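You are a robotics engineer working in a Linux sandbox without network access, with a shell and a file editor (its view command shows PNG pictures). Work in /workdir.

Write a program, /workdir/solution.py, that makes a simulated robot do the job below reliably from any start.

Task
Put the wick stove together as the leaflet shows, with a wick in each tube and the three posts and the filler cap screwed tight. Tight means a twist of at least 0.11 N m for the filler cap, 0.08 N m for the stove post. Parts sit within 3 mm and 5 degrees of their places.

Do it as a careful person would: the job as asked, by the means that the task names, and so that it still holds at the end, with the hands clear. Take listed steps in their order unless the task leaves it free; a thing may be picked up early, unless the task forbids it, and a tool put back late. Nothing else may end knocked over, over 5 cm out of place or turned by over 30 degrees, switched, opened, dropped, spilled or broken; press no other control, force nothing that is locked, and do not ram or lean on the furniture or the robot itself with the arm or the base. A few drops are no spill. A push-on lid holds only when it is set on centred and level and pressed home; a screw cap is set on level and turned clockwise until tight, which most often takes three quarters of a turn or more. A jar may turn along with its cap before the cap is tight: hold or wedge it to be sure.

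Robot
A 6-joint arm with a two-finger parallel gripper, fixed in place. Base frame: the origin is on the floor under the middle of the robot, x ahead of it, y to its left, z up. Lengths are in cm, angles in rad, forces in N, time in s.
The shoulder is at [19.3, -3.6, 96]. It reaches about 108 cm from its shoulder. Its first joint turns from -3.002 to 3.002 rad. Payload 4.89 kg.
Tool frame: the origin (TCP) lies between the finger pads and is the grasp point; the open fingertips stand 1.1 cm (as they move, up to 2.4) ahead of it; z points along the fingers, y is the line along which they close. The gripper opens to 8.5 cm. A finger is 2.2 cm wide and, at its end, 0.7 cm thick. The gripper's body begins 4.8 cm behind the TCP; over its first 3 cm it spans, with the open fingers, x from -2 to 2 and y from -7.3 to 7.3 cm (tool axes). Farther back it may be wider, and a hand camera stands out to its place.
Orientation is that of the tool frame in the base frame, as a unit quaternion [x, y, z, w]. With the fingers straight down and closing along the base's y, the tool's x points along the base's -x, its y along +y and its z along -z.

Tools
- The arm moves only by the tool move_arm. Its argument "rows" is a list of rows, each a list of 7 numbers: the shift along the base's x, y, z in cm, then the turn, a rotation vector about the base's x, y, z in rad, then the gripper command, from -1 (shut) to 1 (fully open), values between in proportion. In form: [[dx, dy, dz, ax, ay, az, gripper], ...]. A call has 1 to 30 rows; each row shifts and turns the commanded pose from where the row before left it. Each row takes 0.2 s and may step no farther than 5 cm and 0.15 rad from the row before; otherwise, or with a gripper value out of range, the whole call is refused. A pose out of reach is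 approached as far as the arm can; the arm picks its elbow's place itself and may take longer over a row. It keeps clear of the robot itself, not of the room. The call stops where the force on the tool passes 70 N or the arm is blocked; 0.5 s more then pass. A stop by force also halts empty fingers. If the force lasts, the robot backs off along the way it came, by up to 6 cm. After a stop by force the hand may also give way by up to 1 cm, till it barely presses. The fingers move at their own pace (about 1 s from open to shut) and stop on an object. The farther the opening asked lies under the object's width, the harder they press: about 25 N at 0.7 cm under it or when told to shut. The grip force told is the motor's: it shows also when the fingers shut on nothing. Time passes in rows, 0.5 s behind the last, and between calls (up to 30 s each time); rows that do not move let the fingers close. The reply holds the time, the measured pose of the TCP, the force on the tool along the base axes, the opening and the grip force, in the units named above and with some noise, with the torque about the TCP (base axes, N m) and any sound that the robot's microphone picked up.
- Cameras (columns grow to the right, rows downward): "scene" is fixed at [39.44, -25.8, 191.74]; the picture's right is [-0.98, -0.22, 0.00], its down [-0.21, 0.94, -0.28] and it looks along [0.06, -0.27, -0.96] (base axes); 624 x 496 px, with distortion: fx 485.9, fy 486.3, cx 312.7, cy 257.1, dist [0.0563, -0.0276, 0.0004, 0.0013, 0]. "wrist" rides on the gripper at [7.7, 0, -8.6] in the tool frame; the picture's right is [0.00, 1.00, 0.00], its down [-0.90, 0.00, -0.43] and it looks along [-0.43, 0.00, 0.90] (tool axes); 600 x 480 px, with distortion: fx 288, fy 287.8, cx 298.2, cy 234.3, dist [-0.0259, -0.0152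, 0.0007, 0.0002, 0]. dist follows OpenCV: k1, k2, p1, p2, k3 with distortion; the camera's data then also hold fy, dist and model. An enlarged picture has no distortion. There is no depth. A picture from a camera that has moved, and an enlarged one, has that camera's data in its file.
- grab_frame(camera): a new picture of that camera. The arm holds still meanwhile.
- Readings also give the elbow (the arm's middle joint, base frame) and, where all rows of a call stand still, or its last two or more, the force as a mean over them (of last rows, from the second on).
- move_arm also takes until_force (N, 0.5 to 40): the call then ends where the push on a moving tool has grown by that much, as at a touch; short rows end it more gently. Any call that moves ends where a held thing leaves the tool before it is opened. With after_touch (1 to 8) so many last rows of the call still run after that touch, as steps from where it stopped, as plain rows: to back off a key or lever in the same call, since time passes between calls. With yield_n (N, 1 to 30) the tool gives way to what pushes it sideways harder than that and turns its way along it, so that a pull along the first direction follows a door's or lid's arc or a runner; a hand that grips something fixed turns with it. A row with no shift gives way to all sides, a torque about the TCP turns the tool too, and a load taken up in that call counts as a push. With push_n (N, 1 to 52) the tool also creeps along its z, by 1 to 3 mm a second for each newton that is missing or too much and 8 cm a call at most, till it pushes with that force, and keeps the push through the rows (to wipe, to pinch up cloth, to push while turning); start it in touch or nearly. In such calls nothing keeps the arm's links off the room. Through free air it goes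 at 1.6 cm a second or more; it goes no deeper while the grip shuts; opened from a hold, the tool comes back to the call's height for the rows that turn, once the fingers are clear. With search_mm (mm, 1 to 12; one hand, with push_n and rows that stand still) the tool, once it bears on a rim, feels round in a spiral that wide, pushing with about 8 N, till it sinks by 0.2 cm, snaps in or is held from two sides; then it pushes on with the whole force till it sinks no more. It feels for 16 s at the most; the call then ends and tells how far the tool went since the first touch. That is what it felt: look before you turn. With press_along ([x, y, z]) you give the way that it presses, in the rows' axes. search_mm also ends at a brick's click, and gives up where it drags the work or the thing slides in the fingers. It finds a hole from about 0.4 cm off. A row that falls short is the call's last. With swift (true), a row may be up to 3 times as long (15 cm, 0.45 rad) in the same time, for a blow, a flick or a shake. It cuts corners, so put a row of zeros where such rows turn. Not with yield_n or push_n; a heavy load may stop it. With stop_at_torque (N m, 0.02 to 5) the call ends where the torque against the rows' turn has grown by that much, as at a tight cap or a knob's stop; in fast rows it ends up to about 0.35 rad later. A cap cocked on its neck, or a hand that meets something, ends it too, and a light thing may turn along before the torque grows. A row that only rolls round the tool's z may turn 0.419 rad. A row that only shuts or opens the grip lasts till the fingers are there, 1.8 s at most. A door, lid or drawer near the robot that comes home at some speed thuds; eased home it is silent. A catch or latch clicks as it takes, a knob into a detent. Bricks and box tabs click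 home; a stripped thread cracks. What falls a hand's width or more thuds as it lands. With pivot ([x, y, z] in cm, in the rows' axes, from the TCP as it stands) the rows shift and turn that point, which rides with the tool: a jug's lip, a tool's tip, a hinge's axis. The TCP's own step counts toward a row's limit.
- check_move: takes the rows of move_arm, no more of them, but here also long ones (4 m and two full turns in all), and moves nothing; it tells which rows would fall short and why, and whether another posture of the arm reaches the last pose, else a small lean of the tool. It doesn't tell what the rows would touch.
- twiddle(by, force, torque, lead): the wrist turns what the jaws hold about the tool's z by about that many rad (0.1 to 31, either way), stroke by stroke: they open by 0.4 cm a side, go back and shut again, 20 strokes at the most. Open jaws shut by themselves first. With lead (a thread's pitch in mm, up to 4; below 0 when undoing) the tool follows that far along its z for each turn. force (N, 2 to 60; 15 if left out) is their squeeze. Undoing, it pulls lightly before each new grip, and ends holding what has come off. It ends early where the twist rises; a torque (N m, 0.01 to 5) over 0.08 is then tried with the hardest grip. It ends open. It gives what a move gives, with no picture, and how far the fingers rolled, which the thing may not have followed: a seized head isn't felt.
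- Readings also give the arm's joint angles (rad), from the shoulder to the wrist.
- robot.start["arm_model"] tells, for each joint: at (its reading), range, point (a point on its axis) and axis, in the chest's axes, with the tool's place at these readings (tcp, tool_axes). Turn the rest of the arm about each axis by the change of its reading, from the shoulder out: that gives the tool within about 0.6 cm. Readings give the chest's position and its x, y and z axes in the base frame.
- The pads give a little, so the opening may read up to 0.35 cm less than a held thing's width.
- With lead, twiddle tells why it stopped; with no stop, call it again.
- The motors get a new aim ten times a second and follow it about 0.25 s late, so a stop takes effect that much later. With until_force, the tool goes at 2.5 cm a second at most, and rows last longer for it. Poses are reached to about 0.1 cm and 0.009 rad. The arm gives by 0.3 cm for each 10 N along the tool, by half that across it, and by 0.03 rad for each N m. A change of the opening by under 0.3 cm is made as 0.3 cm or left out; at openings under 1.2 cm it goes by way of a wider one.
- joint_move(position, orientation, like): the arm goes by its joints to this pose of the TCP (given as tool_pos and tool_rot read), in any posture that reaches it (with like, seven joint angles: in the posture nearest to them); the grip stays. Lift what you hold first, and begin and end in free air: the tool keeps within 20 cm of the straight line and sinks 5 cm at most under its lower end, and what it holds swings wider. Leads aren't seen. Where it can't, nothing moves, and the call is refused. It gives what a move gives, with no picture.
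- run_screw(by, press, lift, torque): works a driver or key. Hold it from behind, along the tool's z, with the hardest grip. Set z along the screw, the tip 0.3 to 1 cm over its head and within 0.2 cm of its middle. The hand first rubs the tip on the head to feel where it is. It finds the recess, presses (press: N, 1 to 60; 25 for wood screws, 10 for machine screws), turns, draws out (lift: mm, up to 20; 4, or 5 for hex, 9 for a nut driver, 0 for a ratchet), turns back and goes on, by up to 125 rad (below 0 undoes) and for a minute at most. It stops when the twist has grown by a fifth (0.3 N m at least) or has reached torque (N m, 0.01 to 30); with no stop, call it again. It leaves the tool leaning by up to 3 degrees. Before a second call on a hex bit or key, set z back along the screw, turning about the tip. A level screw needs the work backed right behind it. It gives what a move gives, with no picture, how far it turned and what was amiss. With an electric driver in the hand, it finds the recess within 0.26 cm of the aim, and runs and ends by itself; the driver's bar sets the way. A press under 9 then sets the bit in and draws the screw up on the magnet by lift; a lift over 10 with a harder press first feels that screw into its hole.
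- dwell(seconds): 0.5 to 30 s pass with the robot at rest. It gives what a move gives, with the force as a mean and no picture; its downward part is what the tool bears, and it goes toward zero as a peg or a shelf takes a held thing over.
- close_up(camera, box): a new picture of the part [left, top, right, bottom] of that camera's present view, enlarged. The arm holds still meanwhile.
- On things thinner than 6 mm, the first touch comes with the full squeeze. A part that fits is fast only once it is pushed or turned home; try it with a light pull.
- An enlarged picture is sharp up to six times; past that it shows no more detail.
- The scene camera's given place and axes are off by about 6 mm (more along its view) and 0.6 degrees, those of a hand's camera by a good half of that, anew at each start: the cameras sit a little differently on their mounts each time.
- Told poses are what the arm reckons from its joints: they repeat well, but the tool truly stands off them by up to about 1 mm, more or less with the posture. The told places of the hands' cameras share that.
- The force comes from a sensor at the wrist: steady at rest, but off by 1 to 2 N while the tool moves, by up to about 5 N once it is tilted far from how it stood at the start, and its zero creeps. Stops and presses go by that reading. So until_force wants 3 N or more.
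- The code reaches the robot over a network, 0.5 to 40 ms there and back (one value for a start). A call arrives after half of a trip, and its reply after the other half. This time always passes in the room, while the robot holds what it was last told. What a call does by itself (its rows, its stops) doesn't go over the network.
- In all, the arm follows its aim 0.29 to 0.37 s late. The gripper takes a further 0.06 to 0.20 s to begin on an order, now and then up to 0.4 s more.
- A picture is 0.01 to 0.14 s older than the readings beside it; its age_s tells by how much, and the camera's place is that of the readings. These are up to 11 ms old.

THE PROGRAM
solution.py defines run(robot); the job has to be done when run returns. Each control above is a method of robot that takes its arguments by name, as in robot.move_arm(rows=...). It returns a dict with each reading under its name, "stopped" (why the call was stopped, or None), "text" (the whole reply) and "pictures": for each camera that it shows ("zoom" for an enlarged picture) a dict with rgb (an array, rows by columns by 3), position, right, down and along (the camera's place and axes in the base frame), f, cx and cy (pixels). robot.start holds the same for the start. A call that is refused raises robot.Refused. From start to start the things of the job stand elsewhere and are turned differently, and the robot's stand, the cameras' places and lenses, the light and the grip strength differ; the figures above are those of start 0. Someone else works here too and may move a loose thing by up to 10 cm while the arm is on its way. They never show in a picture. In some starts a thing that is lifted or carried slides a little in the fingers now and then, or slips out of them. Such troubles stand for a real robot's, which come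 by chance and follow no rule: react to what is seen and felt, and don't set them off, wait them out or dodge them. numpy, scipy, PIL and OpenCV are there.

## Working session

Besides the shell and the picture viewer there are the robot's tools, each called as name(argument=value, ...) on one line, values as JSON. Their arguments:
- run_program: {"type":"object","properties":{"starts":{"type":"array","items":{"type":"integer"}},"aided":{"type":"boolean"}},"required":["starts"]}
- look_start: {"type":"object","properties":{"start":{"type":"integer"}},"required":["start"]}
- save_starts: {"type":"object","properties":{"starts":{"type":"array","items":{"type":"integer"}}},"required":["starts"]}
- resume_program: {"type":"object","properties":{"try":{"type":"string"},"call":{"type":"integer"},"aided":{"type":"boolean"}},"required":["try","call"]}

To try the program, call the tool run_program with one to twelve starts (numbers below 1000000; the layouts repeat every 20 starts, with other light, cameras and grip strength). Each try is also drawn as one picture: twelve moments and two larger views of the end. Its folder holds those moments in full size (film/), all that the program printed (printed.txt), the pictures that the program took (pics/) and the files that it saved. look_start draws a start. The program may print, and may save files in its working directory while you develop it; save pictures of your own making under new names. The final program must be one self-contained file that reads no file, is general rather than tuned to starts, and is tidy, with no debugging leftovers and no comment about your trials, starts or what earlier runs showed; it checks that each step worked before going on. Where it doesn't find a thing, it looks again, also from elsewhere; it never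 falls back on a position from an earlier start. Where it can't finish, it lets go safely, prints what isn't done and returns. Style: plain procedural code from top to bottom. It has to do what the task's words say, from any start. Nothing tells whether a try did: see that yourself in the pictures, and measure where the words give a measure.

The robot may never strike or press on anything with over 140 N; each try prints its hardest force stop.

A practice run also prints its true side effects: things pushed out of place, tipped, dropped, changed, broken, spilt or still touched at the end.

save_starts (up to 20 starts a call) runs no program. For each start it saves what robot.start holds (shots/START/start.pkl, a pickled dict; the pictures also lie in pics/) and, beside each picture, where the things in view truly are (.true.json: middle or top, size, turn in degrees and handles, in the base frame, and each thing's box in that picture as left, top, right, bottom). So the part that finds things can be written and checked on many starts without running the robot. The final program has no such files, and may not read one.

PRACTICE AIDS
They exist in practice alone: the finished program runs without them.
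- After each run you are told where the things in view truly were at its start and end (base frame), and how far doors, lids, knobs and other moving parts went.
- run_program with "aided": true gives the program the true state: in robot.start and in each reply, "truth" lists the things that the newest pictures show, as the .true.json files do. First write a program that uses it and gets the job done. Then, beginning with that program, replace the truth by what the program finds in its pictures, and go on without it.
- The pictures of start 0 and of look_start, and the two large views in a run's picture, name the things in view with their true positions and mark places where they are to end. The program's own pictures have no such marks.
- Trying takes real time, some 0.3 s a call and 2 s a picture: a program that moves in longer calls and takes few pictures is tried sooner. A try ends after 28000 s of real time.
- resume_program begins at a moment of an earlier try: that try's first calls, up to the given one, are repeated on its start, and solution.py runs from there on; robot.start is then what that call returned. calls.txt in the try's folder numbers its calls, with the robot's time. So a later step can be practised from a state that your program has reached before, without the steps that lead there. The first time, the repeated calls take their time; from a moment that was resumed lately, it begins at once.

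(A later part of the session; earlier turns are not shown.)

resume_program(try="042_start49", call=328)

```text
start 49: the program ran to its end; ended at 578 s after 4 calls; force stops 0; side effects: none; picture: runs/043_start49/film.png
truly, at the start (base frame, cm): stove tank middle [58.8, -58.6, 77.6], turned -132.0 degrees; burner plate middle [80.2, -46.9, 74.4], turned -128.0 degrees; stiff wick middle [73.1, -32.0, 76.3], turned -143.0 degrees; stiff wick middle [70.3, -34.2, 76.3], turned -143.0 degrees; stiff wick middle [67.4, -36.4, 76.3], turned -143.0 degrees; stiff wick middle [64.5, -38.6, 76.3], turned -143.0 degrees; stiff wick middle [75.4, -35.0, 76.3], turned -143.0 degrees; stiff wick middle [72.6, -37.2, 76.3], turned -143.0 degrees; stiff wick middle [69.7, -39.4, 76.3], turned -143.0 degrees; stiff wick middle [66.8, -41.6, 76.3], turned -143.0 degrees; narrow chimney middle [78.4, -24.4, 76.5], turned 145.0 degrees; middle chimney middle [44.3, -73.9, 77.4], turned -150.0 degrees; green jacket middle [39.4, -93.4, 78.3], turned -103.0 degrees; flame spreader middle [26.5, -83.9, 74.5], turned -132.0 degrees; pan ring middle [94.2, -33.4, 74.2], turned -41.0 degrees; filler cap middle [33.8, -61.8, 73.8], turned 39.0 degrees
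truly, at the end (base frame, cm): stove tank middle [58.8, -58.6, 77.6], turned -132.0 degrees; burner plate middle [58.8, -58.6, 82.4], turned 137.0 degrees; stiff wick middle [60.4, -61.9, 81.8], turned -177.0 degrees; narrow chimney middle [81.8, -20.8, 75.9], turned 136.0 degrees; middle chimney middle [44.3, -73.9, 77.4], turned -150.0 degrees; green jacket middle [39.4, -93.4, 78.3], turned -103.0 degrees; flame spreader middle [26.5, -83.9, 74.5], turned -132.0 degrees; pan ring middle [94.2, -33.4, 74.2], turned -41.0 degrees; filler cap middle [52.9, -53.2, 80.1], turned 30.0 degrees; stove post middle [39.3, -64.9, 80.9], turned -135.0 degrees; stove post middle [35.8, -68.4, 80.9], turned -135.0 degrees; stove post middle [32.2, -72.0, 80.9], turned -135.0 degrees; wick block middle [70.0, -36.8, 74.3], turned -143.0 degrees; folded small t-shirt middle [105.4, -11.0, 76.1], turned -134.0 degrees; folded small t-shirt middle [105.5, -10.7, 74.0], turned -136.0 degrees; leaflet middle [102.1, -62.7, 86.3], turned -125.0 degrees
5.72 20.8
[78.36, -24.37, 87.26] 5.28 0.0 stopped in row 6: the held thing left the tool; the commanded pose is now the measured one
```

```bash
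cd /workdir; wc dev/p*.py; ls bak runs | head -80
```

```text
  182   662  5470 dev/p1_arm.py
  265  1570 12394 dev/p2_vision.py
  139   937  7037 dev/p3_parts.py
   65   410  3249 dev/p4_find.py
  238  1287 11015 dev/p5_look.py
  445  2455 20086 dev/p6_hand.py
   80   321  3065 dev/p7_steps.py
    5    28   370 dev/pic.py
   22   105  1479 dev/posts.py
   41    98  2548 dev/probe1.py
   15    41  1139 dev/probe2.py
   10    25   562 dev/probe3.py
 1507  7939 68414 total
bak:
025
031
036
039
040
042

runs:
002_start1
003_start2
004_start2
005_start2
006_start14
006_start2
006_start7
007_start2
008_start14
009_start0
009_start1
009_start10
009_start15
009_start18
009_start7
010_start2
011_start2
012_start2
013_start2
014_start2
015_start2
016_start2
017_start2
018_start2
019_start2
020_start2
021_start2
022_start2
023_start2
024_start0
024_start1
024_start3
025_start0
025_start1
025_start3
026_start10
026_start15
026_start4
026_start5
027_start10
028_start10
029_start5
030_start5
031_start1
032_start11
032_start12
032_start13
032_start14
032_start16
032_start17
032_start18
032_start19
032_start6
032_start7
032_start8
032_start9
033_start0
034_start9
035_start9
036_start18
037_start18
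038_start18
039_start18
040_start20
040_start21
040_start22
040_start23
040_start24
040_start27
040_start29
040_start30
```

```bash
cd /workdir; cat dev/p1_arm.py dev/p2_vision.py
```

```text
"""Assembles the wick stove in the order of its leaflet.

Lengths are in cm, angles in rad. A pose is a pair (position, rotation matrix).
"""
from types import SimpleNamespace

import cv2
import numpy as np
from scipy.spatial.transform import Rotation

# ---------------------------------------------------------------- poses

UP = np.array([0.0, 0.0, 1.0])
ORIGIN = (np.zeros(3), np.eye(3))
FINGERS_DOWN = np.diag([-1.0, 1.0, -1.0])


def turn(vector):
    return Rotation.from_rotvec(vector).as_matrix()


def turn_between(start, end):
    return Rotation.from_matrix(end @ start.T).as_rotvec()


def spin(angle):
    return turn(angle * UP)


def ray(angle):
    return np.array([np.cos(angle), np.sin(angle), 0.0])


def wrap(angle, period=2 * np.pi):
    return (angle + period / 2) % period - period / 2


def bearing(vector):
    return np.arctan2(vector[1], vector[0])


def flat_distance(a, b):
    return np.linalg.norm((np.asarray(a) - np.asarray(b))[..., :2], axis=-1)


def chain(a, b):
    return a[0] + a[1] @ b[0], a[1] @ b[1]


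def invert(pose):
    return -pose[1].T @ pose[0], pose[1].T


def carry(pose, points):
    return pose[0] + np.asarray(points) @ pose[1].T


def shifted(pose, shift):
    return pose[0] + shift, pose[1]


def tilt_of(pose):
    return np.arccos(np.clip(pose[1][2, 2], -1, 1))


def hand_turn(heading, lean=0.0):
    """Fingers down, camera facing along heading; lean swings the fingers that way."""
    return spin(heading) @ FINGERS_DOWN @ turn([0.0, -lean, 0.0])


def heading_of(rotation):
    return bearing(rotation[:, 1]) - np.pi / 2


# ---------------------------------------------------------------- the arm

FULL_OPENING = 8.5
BASE_AXIS = np.array([6.0, 0.0, 96.0])
SIDE_OFFSET = 13.4
ARM_LENGTH = 81.7
WRIST_LINK, HAND_LENGTH = 10.0, 24.2
ROLL_RANGE = 2.9

# Mount: the hand camera's told pose on the tool; lens: its true pose, seen from the told one.
# Bias: what brings the tool's readings in line with the camera's.
arm = SimpleNamespace(robot=None, reply=None, pose=None, on=None, grip=1.0,
                      mount=None, lens=ORIGIN, bias=ORIGIN, optics=None)


class Trouble(Exception):
    """A step did not work out."""


def tip_length(opening):
    """How far the fingertips stand ahead of the TCP."""
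    return 5.7 * np.sqrt(1 - (opening / 11.4 - 0.103) ** 2) - 3.27


def arm_heading(position):
    """The hand's heading at which the last joint is in the middle of its range."""
    out = position - BASE_AXIS
    return bearing(out) - np.arcsin(SIDE_OFFSET / max(np.hypot(*out[:2]), 20.0))


def roll_of(pose):
    return wrap(heading_of(pose[1]) - arm_heading(pose[0]))


def wrist_points(pose):
    """Where the two outer wrist joints lie for this pose of the TCP."""
    outer = pose[0] - HAND_LENGTH * pose[1][:, 2]
    side = ray(arm_heading(outer) + np.pi / 2)
    link = np.cross(pose[1][:, 2], side)
    inner = outer - WRIST_LINK * link / np.linalg.norm(link)
    return outer, inner, side


def reachable(pose, spare=1.0):
    _, inner, side = wrist_points(pose)
    stretch = np.linalg.norm(inner - SIDE_OFFSET * side - BASE_AXIS)
    return 25 < stretch < ARM_LENGTH - spare and abs(roll_of(pose)) < ROLL_RANGE


def read_pose(reply):
    return np.array(reply["tool_pos"], float), Rotation.from_quat(reply["tool_rot"]).as_matrix()


def take_reply(reply):
    position, rotation = read_pose(reply)
    arm.reply, arm.pose = reply, (position + arm.bias[0], arm.bias[1] @ rotation)
    return reply


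def send(rows, **options):
    """Runs the rows; tells why they were stopped, if they were."""
    rows = [[float(x) for x in row] for row in rows]
    for first in range(0, len(rows), 30):
        if take_reply(arm.robot.move_arm(rows=rows[first:first + 30], **options))["stopped"]:
            break
    if "left the tool" in (arm.reply["stopped"] or "") and riders(arm):
        raise Trouble(f"the {riders(arm)[0].kind.name} has slipped out of the fingers")
    return arm.reply["stopped"]


def rows_through(poses, step):
    """Rows from the present pose through the given ones, turning the way the wrist can."""
    rows, last = [], arm.pose
    for goal in poses:
        first = last
        headings = [arm_heading(p[0]) + roll_of(p) for p in (first, goal)]
        leans = [spin(-h) @ p[1] for h, p in zip(headings, (first, goal))]
        swing = turn_between(*leans)
        angle = np.hypot(headings[1] - headings[0], np.linalg.norm(swing))
        count = int(max(np.linalg.norm(goal[0] - first[0]) / step, angle / 0.14)) + 1
        for part in np.arange(1, count + 1) / count:
            pose = (first[0] + part * (goal[0] - first[0]),
                    spin(headings[0] + part * (headings[1] - headings[0]))
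                    @ turn(part * swing) @ leans[0])
            rows.append([*(pose[0] - last[0]), *turn_between(last[1], pose[1]), arm.grip])
            last = pose
    return rows


def move(*poses, step=4.5, **options):
    return send(rows_through(poses, step), **options)


def settle(pose):
    """Trims away what is left between the hand and a pose that it has just gone to."""
    for _ in range(3):
        if (np.linalg.norm(pose[0] - arm.pose[0]) < 0.06
                and np.linalg.norm(turn_between(arm.pose[1], pose[1])) < 0.007):
            break
        move(pose)


def set_opening(opening):
    arm.grip = float(np.clip(2 * opening / FULL_OPENING - 1, -1, 1))
    send([[0, 0, 0, 0, 0, 0, arm.grip]])
    return arm.reply["width"]


# ---------------------------------------------------------------- shapes
# A shape has solids, which hide what lies behind them, and edges to look for in pictures.


def barrel(radius, low, high, bore=0.0, at=(0.0, 0.0)):
    return SimpleNamespace(round=True, radius=radius, bore=bore, low=low, high=high,
                           at=np.array([at[0], at[1], 0.0]))


def brick(low, high, angle=0.0):
    return SimpleNamespace(round=False, low=np.array(low, float), high=np.array(high, float),
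                           axes=spin(angle))


def hoop(radius, z, at=(0.0, 0.0)):
    """Points and tangents of a level circle."""
    count = int(np.clip(30 * radius, 20, 100))
    angles = (np.arange(count) + 0.5) * 2 * np.pi / count
    cos, sin, zero = np.cos(angles), np.sin(angles), np.zeros(count)
    return np.stack([at[0] + radius * cos, at[1] + radius * sin, z + zero, -sin, cos, zero], 1)


def line(start, end, count=12):
    along = np.subtract(end, start)
    points = start + np.outer((np.arange(count) + 0.5) / count, along)
    return np.hstack([points, np.tile(along / np.linalg.norm(along), (count, 1))])


def shape(solids, edges, flanks=()):
    """Flanks are barrels whose two outlines count as edges, too."""
    return SimpleNamespace(solids=list(solids), edges=np.vstack(edges), flanks=list(flanks))


def slab_span(start, along, low, high):
    """The part of each segment that lies between two planes."""
    along = np.where(np.abs(along) < 1e-9, 1e-9, along)
    a, b = (low - start) / along, (high - start) / along
    return np.minimum(a, b), np.maximum(a, b)


def hidden(points, eye, solids, shrink=0.02):
    """Tells for each point whether a solid stands between it and the eye."""
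    blocked = np.zeros(len(points), bool)
    for solid in solids:
        if solid.round:
            start, along = points - solid.at, eye - points
            enter, leave = slab_span(start[:, 2], along[:, 2], solid.low + shrink, solid.high - shrink)
            enter, leave = np.maximum(enter, 0), np.minimum(leave, 1)
            start, along = start[:, :2], along[:, :2]
            closest = -(start * along).sum(1) / ((along * along).sum(1) + 1e-9)
            near, first, last = (np.linalg.norm(start + t[:, None] * along, axis=1)
                                 for t in (np.clip(closest, enter, leave), enter, leave))
            blocked |= ((enter < leave) & (near < solid.radius - shrink)
                        & (np.maximum(first, last) > solid.bore + shrink * (solid.bore > 0)))
        else:
            enter, leave = slab_span(points @ solid.axes, (eye - points) @ solid.axes,
                                     solid.low + shrink, solid.high - shrink)
            blocked |= np.maximum(enter.max(1), 0) < np.minimum(leave.min(1), 1)
    return blocked


def distances(points, solids):
    """How far each point lies from the nearest of the solids."""
    nearest = np.full(points.shape[:-1], np.inf)
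    for solid in solids:
        if solid.round:
            out = flat_distance(points, solid.at)
            gaps = np.stack([np.maximum(out - solid.radius, solid.bore - out),
                             np.maximum(points[..., 2] - solid.high, solid.low - points[..., 2])], -1)
        else:
            gaps = np.maximum(points @ solid.axes - solid.high, solid.low - points @ solid.axes)
        nearest = np.minimum(nearest, np.linalg.norm(np.maximum(gaps, 0), axis=-1))
    return nearest


def hand_solids(opening):
    """Fingers, links and palm in the tool frame."""
    half, tip = opening / 2, tip_length(opening)
    solids = [brick((-3.2, -4.0, -14), (3.2, 4.0, -6.5))]
    for angle in (0, np.pi):
        solids.append(brick((-1.2, half - 0.04, tip - 4.0), (1.2, half + 1.35, tip + 0.08), angle))
        solids.append(brick((-2.0, 0.6 * half, -9.0), (2.0, half + 3.4, tip - 4.4), angle))
    return solids


def body_solids(opening):
    """Knuckles, body and camera in the tool frame."""
    span = 5.0 + 0.28 * opening
    return [brick((-2.0, -span, -9.5), (2.0, span, -6.0)), barrel(3.9, -24, -8.0),
            brick((-5.6, -1.8, -13.0), (0.0, 1.8, -8.8)), brick((4.0, -1.9, -13.5), (10.2, 1.9, -8.3))]


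def outline(view, form, pose):
    """The edge points of a shape that the view can see, and their tangents, in its own frame."""
    eye = carry(invert(pose), view.pose[0])
    edges = [form.edges]
    for flank in form.flanks:
        distance = flat_distance(eye, flank.at)
        if distance > 1.5 * flank.radius:
            for side in (-1, 1):
                angle = bearing(eye - flank.at) + side * np.arccos(flank.radius / distance)
                foot = flank.at + flank.radius * ray(angle)
                count = int(np.clip(5 * (flank.high - flank.low), 6, 30))
                edges.append(line(foot + flank.low * UP, foot + flank.high * UP, count))
    edges = np.vstack(edges)
    edges = edges[~hidden(edges[:, :3], eye, form.solids)]
    points = carry(pose, edges[:, :3])
    keep = in_view(view, points, 4)
    for place, solids in view.blockers:
        back = invert(place)
        keep &= ~hidden(carry(back, points), carry(back, view.pose[0]), solids)
    return edges[keep, :3], edges[keep, 3:]


# ---------------------------------------------------------------- pictures


def make_view(picture):
    axes = np.array([picture["right"], picture["down"], picture["along"]], float).T
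    told = (np.array(picture["position"], float), Rotation.from_matrix(axes).as_matrix())
    rgb = np.asarray(picture["rgb"], np.float32)
    smooth, level = cv2.GaussianBlur(rgb, (0, 0), 0.8), cv2.GaussianBlur(rgb, (0, 0), 4) + 15
    slopes = [cv2.Sobel(smooth, -1, *order) / (8 * level) for order in ((1, 0), (0, 1))]
    return SimpleNamespace(
        rgb=rgb, slopes=slopes, told=told, pose=told, blockers=[], masks=None,
        free=np.ones(rgb.shape[:2], np.float32),
        focal=np.array([picture["f"], picture.get("fy", picture["f"])]),
        centre=np.array([picture["cx"], picture["cy"]]), dist=picture.get("dist"))


def project(view, points):
    local = (points - view.pose[0]) @ view.pose[1]
    flat = local[..., :2] / np.maximum(local[..., 2:], 1e-3)
    if view.dist is not None:
        k1, k2, p1, p2 = view.dist[:4]
        x, y = np.clip(flat[..., 0], -9, 9), np.clip(flat[..., 1], -9, 9)
        r2 = np.minimum(x * x + y * y, 2.2)
        scale = 1 + k1 * r2 + k2 * r2 * r2
        flat = np.stack([x * scale + 2 * p1 * x * y + p2 * (r2 + 2 * x * x),
                         y * scale + 2 * p2 * x * y + p1 * (r2 + 2 * y * y)], -1)
    return flat * view.focal + view.centre


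def in_view(view, points, margin=0):
    pixels = project(view, points)
    return ((pixels >= margin) & (pixels <= np.array(view.rgb.shape[1::-1]) - 1 - margin)).all(-1)


def pixel_size(view, point):
    return (point - view.pose[0]) @ view.pose[1][:, 2] / view.focal[0]


def sample(image, pixels):
    """The image at an array of pixel places with two leading axes."""
    return cv2.remap(image, pixels.astype(np.float32), None, cv2.INTER_LINEAR)


def normals_in(view, points, tangents):
    along = project(view, points + 0.01 * tangents) - project(view, points)
    along /= np.linalg.norm(along, axis=-1, keepdims=True) + 1e-9
    return np.stack([along[..., 1], -along[..., 0]], -1)


def edge_field(gx, gy, soft=0.06):
    """Edge direction as a doubled angle, with a length that saturates with the contrast."""
    xx, xy, yy = (gx * gx).sum(-1), (gx * gy).sum(-1), (gy * gy).sum(-1)
    strength = np.sqrt(xx + yy) + 1e-6
    return np.dstack([xx - yy, 2 * xy]) / (strength * (strength + soft))[..., None]


# ---------------------------------------------------------------- fitting shapes to pictures


def sweep(views, form, poses, shifts, step):
    """The best of the poses, each tried at all the shifts, which lie a step apart."""
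    scores = np.zeros((len(poses), len(shifts)))
    for view in views:
        blur = max(0.4 * step / pixel_size(view, poses[0][0]), 0.5)
        field = cv2.GaussianBlur(edge_field(*view.slopes), (0, 0), blur)
        for score, pose in zip(scores, poses):
            points, tangents = outline(view, form, pose)
            if len(points) < 10:
                continue
            every = len(points) // 350 + 1
            points = carry(pose, points[::every])
            nx, ny = normals_in(view, points, tangents[::every] @ pose[1].T).T
            seen = sample(field, project(view, points + shifts[:, None]))
            score += (seen[..., 0] * (nx * nx - ny * ny) + seen[..., 1] * 2 * nx * ny).mean(1)
    best, shift = np.unravel_index(scores.argmax(), scores.shape)
    return shifted(poses[best], shifts[shift])


def grid(step, *spans):
    """Shifts on a lattice that reaches out to each of the given vectors, either way."""
    shifts = np.zeros((1, 3))
    for span in spans:
        count = int(np.ceil(np.linalg.norm(span) / step))
        offsets = np.outer(np.linspace(-1, 1, 2 * count + 1), span)
        shifts = (shifts[:, None] + offsets).reshape(-1, 3)
    return shifts


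def match_edges(view, form, pose, reach):
    """For each visible edge point: the nearest clear edge in the picture, and a weight."""
    local, tangents = outline(view, form, pose)
    if len(local) == 0:
        return local, np.zeros((0, 2)), np.zeros((0, 2)), np.zeros(0)
    points = carry(pose, local)
    pixels, normals = project(view, points), normals_in(view, points, tangents @ pose[1].T)
    along = normals[:, ::-1] * (-1, 1)
    offsets = np.arange(-reach - 1, reach + 1.01, 0.5)
    probes = pixels[:, None] + offsets[:, None] * normals[:, None]
    gx, gy = (sum(sample(slope, probes + k * along[:, None]) for k in (-1.5, 0, 1.5)) / 3
              for slope in view.slopes)
    across, lengthwise = (np.linalg.norm(gx * d[:, :1, None] + gy * d[:, 1:, None], axis=2)
                          for d in (normals, along))
    before, middle, after = across[:, :-2], across[:, 1:-1], across[:, 2:]
    peak = (middle >= before) & (middle > after) & (lengthwise[:, 1:-1] < 0.6 * middle)
    clarity = peak * np.clip(middle - 0.015, 0, None) / (middle + 0.04)
    best = (clarity * np.exp(-(offsets[1:-1] / reach) ** 2)).argmax(1)
    before, middle, after, weight = (a[np.arange(len(best)), best] for a in (before, middle, after, clarity))
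    offset = offsets[best + 1] + np.clip(0.25 * (after - before) / (2 * middle - before - after + 1e-9), -0.5, 0.5)
    return local, pixels + offset[:, None] * normals, normals, weight


def solve(misses, weights, values, spreads, scale):
    """Robust least squares; each value is drawn toward zero according to its spread."""
    values, free = values.copy(), np.flatnonzero(spreads)
    for _ in range(4):
        miss = misses(values)
        slope = np.stack([(misses(values + 1e-4 * np.eye(len(values))[k]) - miss) / 1e-4 for k in free], 1)
        trust = weights / (1 + (miss / scale) ** 2) ** 2
        pull = 1 / spreads[free] ** 2
        values[free] -= np.linalg.solve(slope.T @ (trust[:, None] * slope) + np.diag(pull),
                                        slope.T @ (trust * miss) + pull * values[free])
    return values


def refine(views, form, pose, spreads, axes=np.eye(3), reach=5.0, pivot=None):
    """Fits the pose to the edges. Spreads: how far it may shift and turn about the axes.

    Returns the pose and the share of its visible edges that the pictures bear out.
    """
    pivot = pose[0] if pivot is None else pivot

    def posed(values):
        swing = turn(axes @ values[3:])
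        return pivot + swing @ (pose[0] - pivot) + axes @ values[:3], swing @ pose[1]

    def misses(values):
        place = posed(values)
        return np.concatenate([((project(view, carry(place, local)) - found) * normals).sum(1)
                               for view, (local, found, normals, _) in zip(views, matches)])

    values = np.zeros(6)
    close = max(1.2, 0.03 / pixel_size(views[0], pose[0]))
    for width in (reach * close / 1.2, 2.5 * close, 2 * close, 1.7 * close):
        matches = [match_edges(view, form, posed(values), width) for view in views]
        weights = np.concatenate([match[3] for match in matches])
        if len(weights) < 15:
            return pose, 0.0
        values = solve(misses, weights, values, np.asarray(spreads, float), 0.6 * width)
    return posed(values), float(np.mean((np.abs(misses(values)) < close) & (weights > 0.15)))
```

```bash
cd /workdir; cat dev/p3_parts.py dev/p4_find.py dev/p5_look.py
```

```text
# ---------------------------------------------------------------- the parts
# Each part has its origin in the middle of its underside.

TUBES = [3.7 * ray(np.pi / 8 + k * np.pi / 4) for k in range(8)]
STUDS = [8.21 * ray(np.pi / 3 + k * 2 * np.pi / 3) for k in range(3)]
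NECK = np.array([8.0, 0.0, 0.0])
TANK_TOP, WASHER_TOP, NECK_TOP, STUD_TOP, BOSS_TOP, TUBE_TOP = 6.0, 6.3, 7.4, 7.5, 8.0, 9.2
PLATE_HOLES = [3.7 * ray(k * np.pi / 4) for k in range(8)]
PLATE_FLOOR = 0.4
FINS = [k * 2 * np.pi / 3 for k in range(3)]
SHOULDER = 13.5
BLOCK_FLOOR = 0.5


def tank_shape():
    solids = [barrel(9.9, 0, 5.7), barrel(2.39, 6, BOSS_TOP), barrel(1.05, 6, NECK_TOP, 0.76, NECK)]
    edges = [hoop(2.39, 7.96), hoop(1.6, WASHER_TOP, NECK),
             hoop(1.05, NECK_TOP, NECK), hoop(0.76, NECK_TOP, NECK)]
    for at in TUBES:
        solids.append(barrel(0.565, 6, TUBE_TOP, 0.395, at))
        edges += [hoop(0.565, TUBE_TOP, at), hoop(0.395, TUBE_TOP, at)]
    for at in STUDS:
        solids.append(barrel(0.27, 6, 7.3, at=at))
        edges.append(hoop(0.9, WASHER_TOP, at))
    return shape(solids, edges)


def plate_shape():
    solids = [barrel(6.05, 0, 0.9, 5.85), barrel(6.05, 0, 0.4), barrel(4.92, 0, 0.8, 4.75),
              barrel(2.62, 0, 0.8), barrel(2.4, 0, 1.1), barrel(1.17, 0, 2.72)]
    circles = [(6.05, 0), (6.05, 0.9), (5.85, 0.9), (5.85, 0.4), (4.92, 0.8), (4.92, 0.4), (4.75, 0.8),
               (4.75, 0.4), (2.62, 0.4), (2.62, 0.8), (2.4, 1.1), (1.17, 2.72)]
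    return shape(solids, [hoop(*c) for c in circles] + [hoop(0.63, 0.4, at) for at in PLATE_HOLES])


def ring_shape():
    solids = [barrel(9.72, 0, 0.35, 6.61)]
    edges = [hoop(radius, z) for radius in (9.72, 6.61) for z in (0, 0.35)]
    for angle in FINS:
        solids.append(brick((4.65, -0.38, 0.35), (9.65, 0.38, 2.35), angle))
        corners = np.array([[4.65, -0.38, 2.35], [9.65, -0.38, 2.35], [9.65, 0.38, 2.35], [4.65, 0.38, 2.35]])
        corners = corners @ spin(angle).T
        edges += [line(corners[k - 1], corners[k], (4, 24)[k % 2]) for k in range(4)]
        edges.append(hoop(0.39, 0.35, 8.21 * ray(angle + np.pi / 3)))
    return shape(solids, edges)


def sleeve_shape(radius, bore, height):
    wall = barrel(radius, 0, height, bore)
    return shape([wall], [hoop(radius, height), hoop(bore, height), hoop(radius, 0), hoop(bore, 0)], [wall])


def cap_shape():
    body = barrel(1.475, 0, 1.52)
    return shape([body], [hoop(1.475, 0), hoop(1.475, 1.52)], [barrel(1.475, 0.2, 1.3)])


def spreader_shape():
    return shape([barrel(3.2, 0.8, 1.1), barrel(0.85, 1.1, 2.85)],
                 [hoop(3.2, 0.8), hoop(3.2, 1.1), hoop(0.9, 1.4), hoop(0.85, 2.85)], [barrel(0.9, 1.5, 2.7)])


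def wick_shape():
    body = barrel(0.374, 0.3, 5.3)
    return shape([body, barrel(0.24, 0, 5.6)], [hoop(0.24, 0), hoop(0.374, 0.3), hoop(0.24, 5.6)], [body])


def post_shape():
    body, pin = barrel(0.735, 0, SHOULDER), barrel(0.3, SHOULDER, 14.3)
    return shape([body, pin], [hoop(0.735, 0), hoop(0.735, SHOULDER), hoop(0.3, SHOULDER), hoop(0.12, 14.8)],
                 [body, pin])


def block_shape(length, width, height, slots, bore):
    corners = np.array([[1, 1, 0], [-1, 1, 0], [-1, -1, 0], [1, -1, 0]]) * (length / 2, width / 2, 0)
    edges = [line(corners[k - 1] + z * UP, corners[k] + z * UP, 30) for k in range(4) for z in (0, height)]
    return shape([brick(corners[2], corners[0] + height * UP)], edges + [hoop(bore, height, at) for at in slots])


def kind(name, form, radius, height, period=0.0, marks=(), grip=None, entry=0.0, thread=None):
    """Period: the turn after which the part looks the same (0 for a round one).

    Marks: what tells it from afar, as (colour or "edge", height, inner radius, outer radius, weight).
    Entry: how far above its seat it first meets the stove.
    """
    return SimpleNamespace(name=name, form=form, radius=radius, height=height, period=period,
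                           marks=marks, grip=grip, entry=entry, thread=thread)


def pinch(tips, width, opening, aside=0.0):
    """Fingertips at that height, round something that wide, that far off the part's axis."""
    return SimpleNamespace(tips=tips, width=width, opening=opening, aside=aside)


def screw(lead, torque, tips):
    """A thread of that lead in mm, to be turned to that torque in N m with the fingertips at that height."""
    return SimpleNamespace(lead=lead, torque=torque, tips=tips)


WICK_SLOTS = [np.array([x, y, BLOCK_FLOOR]) for x in (-5.4, -1.8, 1.8, 5.4) for y in (-1.9, 1.9)]
POST_SLOTS = [np.array([x, 0.0, BLOCK_FLOOR]) for x in (-5.0, 0.0, 5.0)]

TANK = kind("tank", tank_shape(), 10.2, TUBE_TOP, 2 * np.pi,
            [("green", 5.8, 6.5, 9.5, 1), ("green", 5.8, 12.5, 14, -0.7)])
CAP = kind("filler cap", cap_shape(), 1.5, 1.55, 0,
           [("red", 1.2, 0, 1.3, 1), ("red", 1.2, 2.4, 4, -1.5), ("yellow", 1.2, 2.4, 4, -1.5)],
           pinch(0.45, 2.96, 4.6), entry=1.1, thread=screw(3.0, 0.18, 0.45))
PLATE = kind("burner plate", plate_shape(), 6.05, 2.8, np.pi / 4,
             [("edge", 0.6, 5.9, 6.2, 0.7), ("dark", 0.6, 0, 5.6, 0.6), ("dark", 0.6, 7.2, 8.2, -0.5),
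              ("green", 0.6, 0, 5.6, -1)],
             pinch(1.35, 2.35, 4.2), entry=1.2)
WICK = kind("wick", wick_shape(), 0.37, 5.6, grip=pinch(4.2, 0.75, 2.0), entry=3.2)
NARROW = kind("narrow chimney", sleeve_shape(2.86, 2.69, 7.0), 2.86, 7.0, 0,
              [("edge", 7, 2.6, 2.95, 0.8), ("dark", 7, 0, 2.5, 0.6), ("dark", 3.5, 5, 6.5, -0.6),
               ("green", 7, 0, 2.5, -1)],
              pinch(4.4, 5.7, 7.6), entry=0.75)
SPREADER = kind("flame spreader", spreader_shape(), 3.2, 3.0, 0,
                [("yellow", 1.1, 0, 3.0, 1), ("yellow", 1.1, 4.2, 6, -1.5)],
                pinch(1.6, 1.8, 3.6), entry=0.8)
MIDDLE = kind("middle chimney", sleeve_shape(4.66, 4.48, 8.8), 4.66, 8.8, 0,
              [("edge", 8.8, 4.35, 4.8, 1.1), ("dark", 8.8, 0, 4, 0.3), ("green", 8.8, 0, 4, -1)],
              pinch(6.8, 0.25, 2.0, 4.5), entry=0.5)
JACKET = kind("green jacket", sleeve_shape(5.755, 5.59, 10.6), 5.76, 10.6, 0,
              [("edge", 10.6, 5.45, 5.9, 0.8), ("green", 10.6, 4.6, 5.7, 0.7), ("green", 5, 10, 12, -0.7)],
              pinch(8.25, 0.25, 2.0, 5.6), entry=0.5)
POST = kind("post", post_shape(), 0.74, 14.8,
            grip=pinch(10.8, 1.47, 3.0), entry=1.2, thread=screw(1.0, 0.125, 12.2))
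RING = kind("pan ring", ring_shape(), 9.72, 2.4, 2 * np.pi / 3,
            [("dark", 0.3, 7, 9.3, 1), ("dark", 0.3, 0, 4.2, -0.5), ("dark", 0.3, 10.8, 12, -0.5)],
            pinch(0.6, 5.0, 6.8, 7.15), entry=1.3)
WICK_BLOCK = kind("wick block", block_shape(14.6, 7.6, 2.55, WICK_SLOTS, 0.45), 8.2, 6.1, np.pi,
                  [("wood", 2.6, 0, 3.4, 0.5), ("wood", 2.6, 3.4, 7, 1.0), ("wood", 2.6, 9.5, 11.5, -2)])
POST_BLOCK = kind("post block", block_shape(14.0, 5.0, 2.8, POST_SLOTS, 0.87), 7.4, 15.3, np.pi,
                  [("wood", 2.8, 0, 2.4, 0.6), ("wood", 2.8, 3.5, 6.8, 1.5), ("wood", 2.8, 9, 11, -3)])

SNUG = (CAP, WICK, POST)
SLEEVES = (MIDDLE, JACKET)


# ---------------------------------------------------------------- spotting parts from afar

CELL = 0.5


def soft_step(value, low, high):
    return np.clip((value - low) / (high - low), 0, 1)


def colour_masks(view):
    """How much each pixel looks like each colour; most of any view is grey."""
    logs = np.log(cv2.GaussianBlur(view.rgb, (0, 0), 0.8) + 8)
    light = logs.mean(2)
    lit = light > np.percentile(light, 35)
    red, green, blue = np.moveaxis(logs - np.median((logs - light[..., None])[lit], axis=0), 2, 0)
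    dim = np.median(light[lit]) - light
    return {
        "green": soft_step(green - red, 0.15, 0.4) * soft_step(green - blue, 0.08, 0.2),
        "red": soft_step(red - green, 0.7, 1.0),
        "yellow": soft_step(green - blue, 0.4, 0.7) * soft_step(red - green, 0.0, 0.1) * soft_step(red - green, 0.7, 0.5),
        "wood": soft_step(red - green, 0.08, 0.16) * soft_step(red - blue, 0.7, 0.5) * soft_step(dim, 1.2, 0.9),
        "dark": soft_step(dim, 0.35, 0.75) * soft_step(np.abs(red - green), 0.35, 0.2),
        "bare": soft_step(np.ptp([red, green, blue], axis=0), 0.2, 0.12) * soft_step(dim, 0.8, 0.6)
        * soft_step(dim, -0.3, -0.2)}


def annulus(inner, outer, twist=0):
    """A mean over a ring of cells; with a twist of 2 it answers to edges that run round it."""
    count = int(outer / CELL) + 1
    x, y = np.meshgrid(*[np.arange(-count, count + 1) * CELL] * 2)
    band = soft_step(np.hypot(x, y), inner - CELL, inner) * soft_step(np.hypot(x, y), outer + CELL, outer)
    return band * np.exp(1j * twist * np.arctan2(y, x)) / band.sum()


def spot(views, thing, table, middle, span):
    """The likeliest places of a part within span of middle, best first."""
    offsets = np.arange(-span - 14, span + 14.01, CELL)
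    x, y = np.meshgrid(middle[0] + offsets, middle[1] + offsets)
    score = np.zeros(x.shape)
    for kind, height, inner, outer, weight in thing.marks:
        points = np.dstack([x, y, np.full(x.shape, table + height)])
        total, count = np.zeros(x.shape), np.zeros(x.shape)
        for view in views:
            view.masks = view.masks or colour_masks(view)
            pixels = project(view, points)
            free = sample(view.free, pixels)
            if kind == "edge":
                flat = np.log(sample(cv2.GaussianBlur(view.rgb, (0, 0), 0.8), pixels) + 8)
                field = edge_field(*(cv2.Sobel(flat, -1, *order) / 8 for order in ((1, 0), (0, 1))), 0.1)
                kernel = annulus(inner, outer, 2)
                total += cv2.filter2D(field[..., 0] * free, -1, kernel.real)
                total += cv2.filter2D(field[..., 1] * free, -1, kernel.imag)
            else:
                total += cv2.filter2D(sample(view.masks[kind], pixels) * free, -1, annulus(inner, outer).real)
            count += cv2.filter2D(free, -1, annulus(inner, outer).real)
        score += weight * total / np.maximum(count, 0.7)
    score[np.hypot(x - middle[0], y - middle[1]) > span] = -1
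    places = []
    for _ in range(4):
        best = np.unravel_index(score.argmax(), score.shape)
        places.append((np.array([x[best], y[best], table]), score[best]))
        score[np.hypot(x - x[best], y - y[best]) < thing.radius + 2] = -1
    return places


# ---------------------------------------------------------------- what stands where
# A piece stands on the bench (on is None), on another piece, or is held by the arm.
# Home: what it was taken from, and its pose there. Seat: the pose that it is to have on the tank.
# Blocked: grasps at which the hand met something.

USUAL_BENCH_HEIGHT = 73.0

bench = SimpleNamespace(height=USUAL_BENCH_HEIGHT, middle=None, pieces=[], overviews=[], tank=None)


def add_piece(its_kind, on=None, pose=None):
    bench.pieces.append(SimpleNamespace(kind=its_kind, on=on, pose=pose, home=None, seat=None, blocked=[]))
    return bench.pieces[-1]


def is_known(piece):
    return piece.pose is not None and (piece.on is None or is_known(piece.on))


def pose_of(piece):
    return piece.pose if piece.on is None else chain(pose_of(piece.on), piece.pose)


def put(piece, pose, on):
    piece.on, piece.pose = on, pose if on is None else chain(invert(pose_of(on)), pose)


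def riders(piece):
    return [other for other in bench.pieces if other.on is piece]


def others(piece):
    return [other for other in bench.pieces
            if other is not piece and other.on is not piece and is_known(other)]


def loaded_form(piece, exact):
    """The shape of a piece with what stands on it; if exact, without the edges of parts that have play."""
    def moved(barrels, place):
        return [barrel(b.radius, b.low + place[0][2], b.high + place[0][2], b.bore, carry(place, b.at))
                for b in barrels if b.round]

    form = piece.kind.form
    solids, edges, flanks = list(form.solids), [form.edges], list(form.flanks)
    for rider in riders(piece):
        place, form = rider.pose, rider.kind.form
        solids += moved(form.solids, place)
        if rider.kind in SNUG or not exact:
            flanks += moved(form.flanks, place)
            edges.append(np.hstack([carry(place, form.edges[:, :3]), form.edges[:, 3:] @ place[1].T]))
    return shape(solids, edges, flanks)


def bounds(piece, margin):
    """Points round a piece and what stands on it."""
    points = [carry(pose_of(piece), hoop(piece.kind.radius + margin, z)[:, :3])
              for z in (-margin / 2, piece.kind.height + margin / 2)]
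    return np.vstack(points + [bounds(rider, margin) for rider in riders(piece)])


# ---------------------------------------------------------------- looking


def look(around=None):
    """A picture from the hand's camera, enlarged to the given points if there are any."""
    size = np.array(arm.optics.rgb.shape[1::-1])
    if around is None:
        view = make_view(arm.robot.grab_frame(camera="wrist")["pictures"]["wrist"])
    else:
        arm.optics.pose = chain(chain(arm.pose, arm.mount), arm.lens)
        pixels = np.clip(project(arm.optics, around), 0, size)
        half = size / 2 * np.clip(np.max(np.ptp(pixels, axis=0) / size), 1 / 6, 0.99)
        middle = np.clip((pixels.min(0) + pixels.max(0)) / 2, half, size - 1 - half)
        box = [float(x) for x in (*(middle - half), *(middle + half))]
        view = make_view(arm.robot.close_up(camera="wrist", box=box)["pictures"]["zoom"])
    arm.pose, view.read = chain(view.told, invert(arm.mount)), read_pose(arm.reply)
    arm.bias = (arm.bias[0] + 0.3 * (arm.pose[0] - view.read[0] - arm.bias[0]),
                turn(0.3 * turn_between(arm.bias[1] @ view.read[1], arm.pose[1])) @ arm.bias[1])
    view.pose, view.hand = chain(view.told, arm.lens), (arm.pose, hand_solids(arm.reply["width"]))
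    if around is None:
        coarse = np.dstack(np.meshgrid(*[np.arange(2, length, 4.0) for length in size]))
        rays = np.dstack([(coarse - view.centre) / view.focal, np.ones(coarse.shape[:2])])
        covered = hidden(carry(arm.mount, 40 * rays.reshape(-1, 3)), arm.mount[0], view.hand[1])
        covered = cv2.dilate(covered.reshape(coarse.shape[:2]).astype(np.float32), np.ones((5, 5)))
        view.free = cv2.resize(1 - covered, tuple(size))
    return view


def shows(view, place):
    return sample(view.free, project(view, place[None, None]))[0, 0] > 0.5


def prepare(views, piece, place, exact=False):
    """Tells the views what may hide a piece at that place, and gives its shape."""
    near = [(pose_of(other), other.kind.form.solids) for other in others(piece)
            if flat_distance(pose_of(other)[0], place) < 25]
    for view in views:
        view.blockers = [view.hand] + near
    return loaded_form(piece, exact)


def fit_standing(piece, views, pose, slack, swing=0.0):
    """Fits a piece that stands on the bench within slack of a pose, turned by swing at most."""
    form, step = prepare(views, piece, pose[0]), np.clip(slack / 6, 0.1, 0.3)
    swing = min(swing, piece.kind.period / 2)
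    angles = np.linspace(-swing, swing, 2 * int(swing * piece.kind.radius / (1.5 * step)) + 1)
    poses = [(pose[0], spin(angle - angles.mean()) @ pose[1]) for angle in angles]
    pose = sweep(views, form, poses, grid(step, slack * ray(0), slack * ray(np.pi / 2)), step)
    spreads = (0.3, 0.3, 0, 0, 0, 0.05 * bool(piece.kind.period))
    pose, quality = refine(views, form, pose, spreads)
    if 0.4 < quality < 0.65 and any(rider.kind not in SNUG for rider in riders(piece)):
        return refine(views, loaded_form(piece, True), pose, spreads)
    return pose, quality


def identify(piece, views, middle, span):
    """Looks for a piece in wide views within span of middle, and notes where it stands."""
    piece.on, piece.pose, best = None, None, 0.9
    for place, score in spot(views, piece.kind, bench.height, middle, span):
        taken = any(other.on is None and flat_distance(other.pose[0], place) < 0.6 * other.kind.radius
                    and other.kind is not RING for other in others(piece))
        showing = [view for view in views if shows(view, place)]
        if score > 0.3 and showing and not taken:
            pose, quality = fit_standing(piece, showing, (place, np.eye(3)), 2.0, np.pi)
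            if score + quality > best:
                piece.pose, best = pose, score + quality
    return piece.pose is not None


def sight(piece):
    """Measures a piece on the bench from where the hand is, also if it has been moved nearby."""
    for _ in range(2):
        pose, quality = fit_standing(piece, [look(bounds(piece, 1.2))], piece.pose, 0.9, 0.08)
        if quality > 0.55:
            piece.pose = pose
            return True
        if not identify(piece, [look()], piece.pose[0], 14):
            break
    return False


def look_around(swings, distance):
    """Wide views of the bench from high up, at these bearings from the middle of the work."""
    views, out = [], bench.middle - BASE_AXIS
    for swing in swings:
        heading = bearing(out) + swing
        place = BASE_AXIS + np.clip(np.hypot(*out[:2]) - 4, 52, 68) * distance * ray(heading)
        if not riders(arm):
            arm.grip = 1.0
        travel(within_reach((place, hand_turn(heading, 0.1)), bench.height + 46))
        views.append(look())
    return views


def search(piece):
    """Looks for a piece from one set of viewpoints after the other."""
    for swings, distance in (((0.4, 0, -0.4), 1.0), ((-0.7, -0.2, 0.25, 0.7), 1.12), ((1.2, 0.1, -1.2), 0.8)):
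        if identify(piece, look_around(swings, distance), bench.middle, 70):
            return
    raise Trouble(f"the {piece.kind.name} is not to be seen")


def viewpoint(point, distance, roll, lean=0.0):
    """The pose of the hand whose camera has the point straight ahead."""
    rotation = hand_turn(arm_heading(point) + roll, lean)
    return point - rotation @ (arm.mount[0] + distance * arm.mount[1][:, 2]), rotation


def calibrate():
    """Looks at the tank from all sides to learn how the camera sits and how high the bench is."""
    tank, views = bench.tank, []
    for distance, roll, lean in ((32, 0.3, -0.4), (23, 1.9, 0), (32, 1.0, 0.25), (22, 0.2, 0),
                                 (24, -0.6, 0.4), (23, -1.8, 0), (30, -1.2, -0.4), (21, -0.2, -0.25)):
        hand = viewpoint(tank.pose[0] + BOSS_TOP * UP, distance, roll, lean)
        if reachable(hand):
            move(hand) if views else travel(hand)
            settle(hand)
            view = look(bounds(tank, 0.5))
            pose, _ = fit_standing(tank, [view], tank.pose, 1.0)
            view.tank, quality = refine([view], TANK.form, pose, (1, 1, 1, 0.01, 0.01, 0.05))
            if quality > 0.7 and all(flat_distance(view.tank[0], v.tank[0]) < 1.6 for v in views):
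                views.append(view)
            else:
                return False
    if len(views) < 5:
        return False
    matches = [match_edges(view, TANK.form, view.tank, 2.5) for view in views]

    def misses(values):
        pose = (views[0].tank[0] + values[6:9], spin(values[9]) @ tank.pose[1])
        found = []
        for view, (local, pixels, normals, _) in zip(views, matches):
            view.pose = chain(view.told, (values[:3], turn(values[3:6])))
            found.append(((project(view, carry(pose, local)) - pixels) * normals).sum(1))
        return np.concatenate(found)

    values, weights = np.zeros(10), np.concatenate([match[3] for match in matches])
    for scale in (50, 5, 1.5):
        values = solve(misses, weights, values, np.array([0.4] * 3 + [0.008] * 3 + [2, 2, 2, 0.1]), scale)
    if np.median(np.abs(misses(values))) > 1.0:
        return False
    arm.lens = (values[:3], turn(values[3:6]))
    tank.pose = (views[0].tank[0] + values[6:9], spin(values[9]) @ tank.pose[1])
    bench.height = tank.pose[0][2]
    offsets = np.linalg.lstsq(np.vstack([np.hstack([view.read[1], np.eye(3)]) for view in views]),
                              np.concatenate([view.told[0] - view.read[0] for view in views]), rcond=None)[0]
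    turns = Rotation.from_matrix([view.read[1].T @ view.told[1] for view in views])
    arm.mount, arm.bias = (offsets[:3], turns.mean().as_matrix()), (offsets[3:], np.eye(3))
    take_reply(arm.reply)
    return True


def survey(robot):
    """Finds the tank, calibrates on it, and notes where the other things lie."""
    scene = make_view(robot.start["pictures"]["scene"])
    eye, along = scene.pose[0], scene.pose[1][:, 2]
    bench.middle = eye + along * (bench.height - eye[2]) / along[2]
    place, score = spot([scene], TANK, bench.height, bench.middle, 60)[0]
    if score > 0.6:
        bench.middle = place
    bench.overviews = look_around((0.5, 0, -0.5), 1.0)
    identify(bench.tank, bench.overviews, bench.middle, 70)
    for attempt in range(4):
        if attempt or not is_known(bench.tank):
            search(bench.tank)
        if calibrate():
            break
    else:
        raise Trouble("the tank could not be measured")
    bench.middle = bench.tank.pose[0]
    for view in bench.overviews:
        view.pose = chain(view.told, arm.lens)
        view.bare = cv2.erode(view.masks["bare"] * view.free, np.ones((9, 9)))
    for piece in bench.pieces:
        if piece.on is None and piece is not bench.tank:
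            identify(piece, bench.overviews, bench.middle, 65)
```

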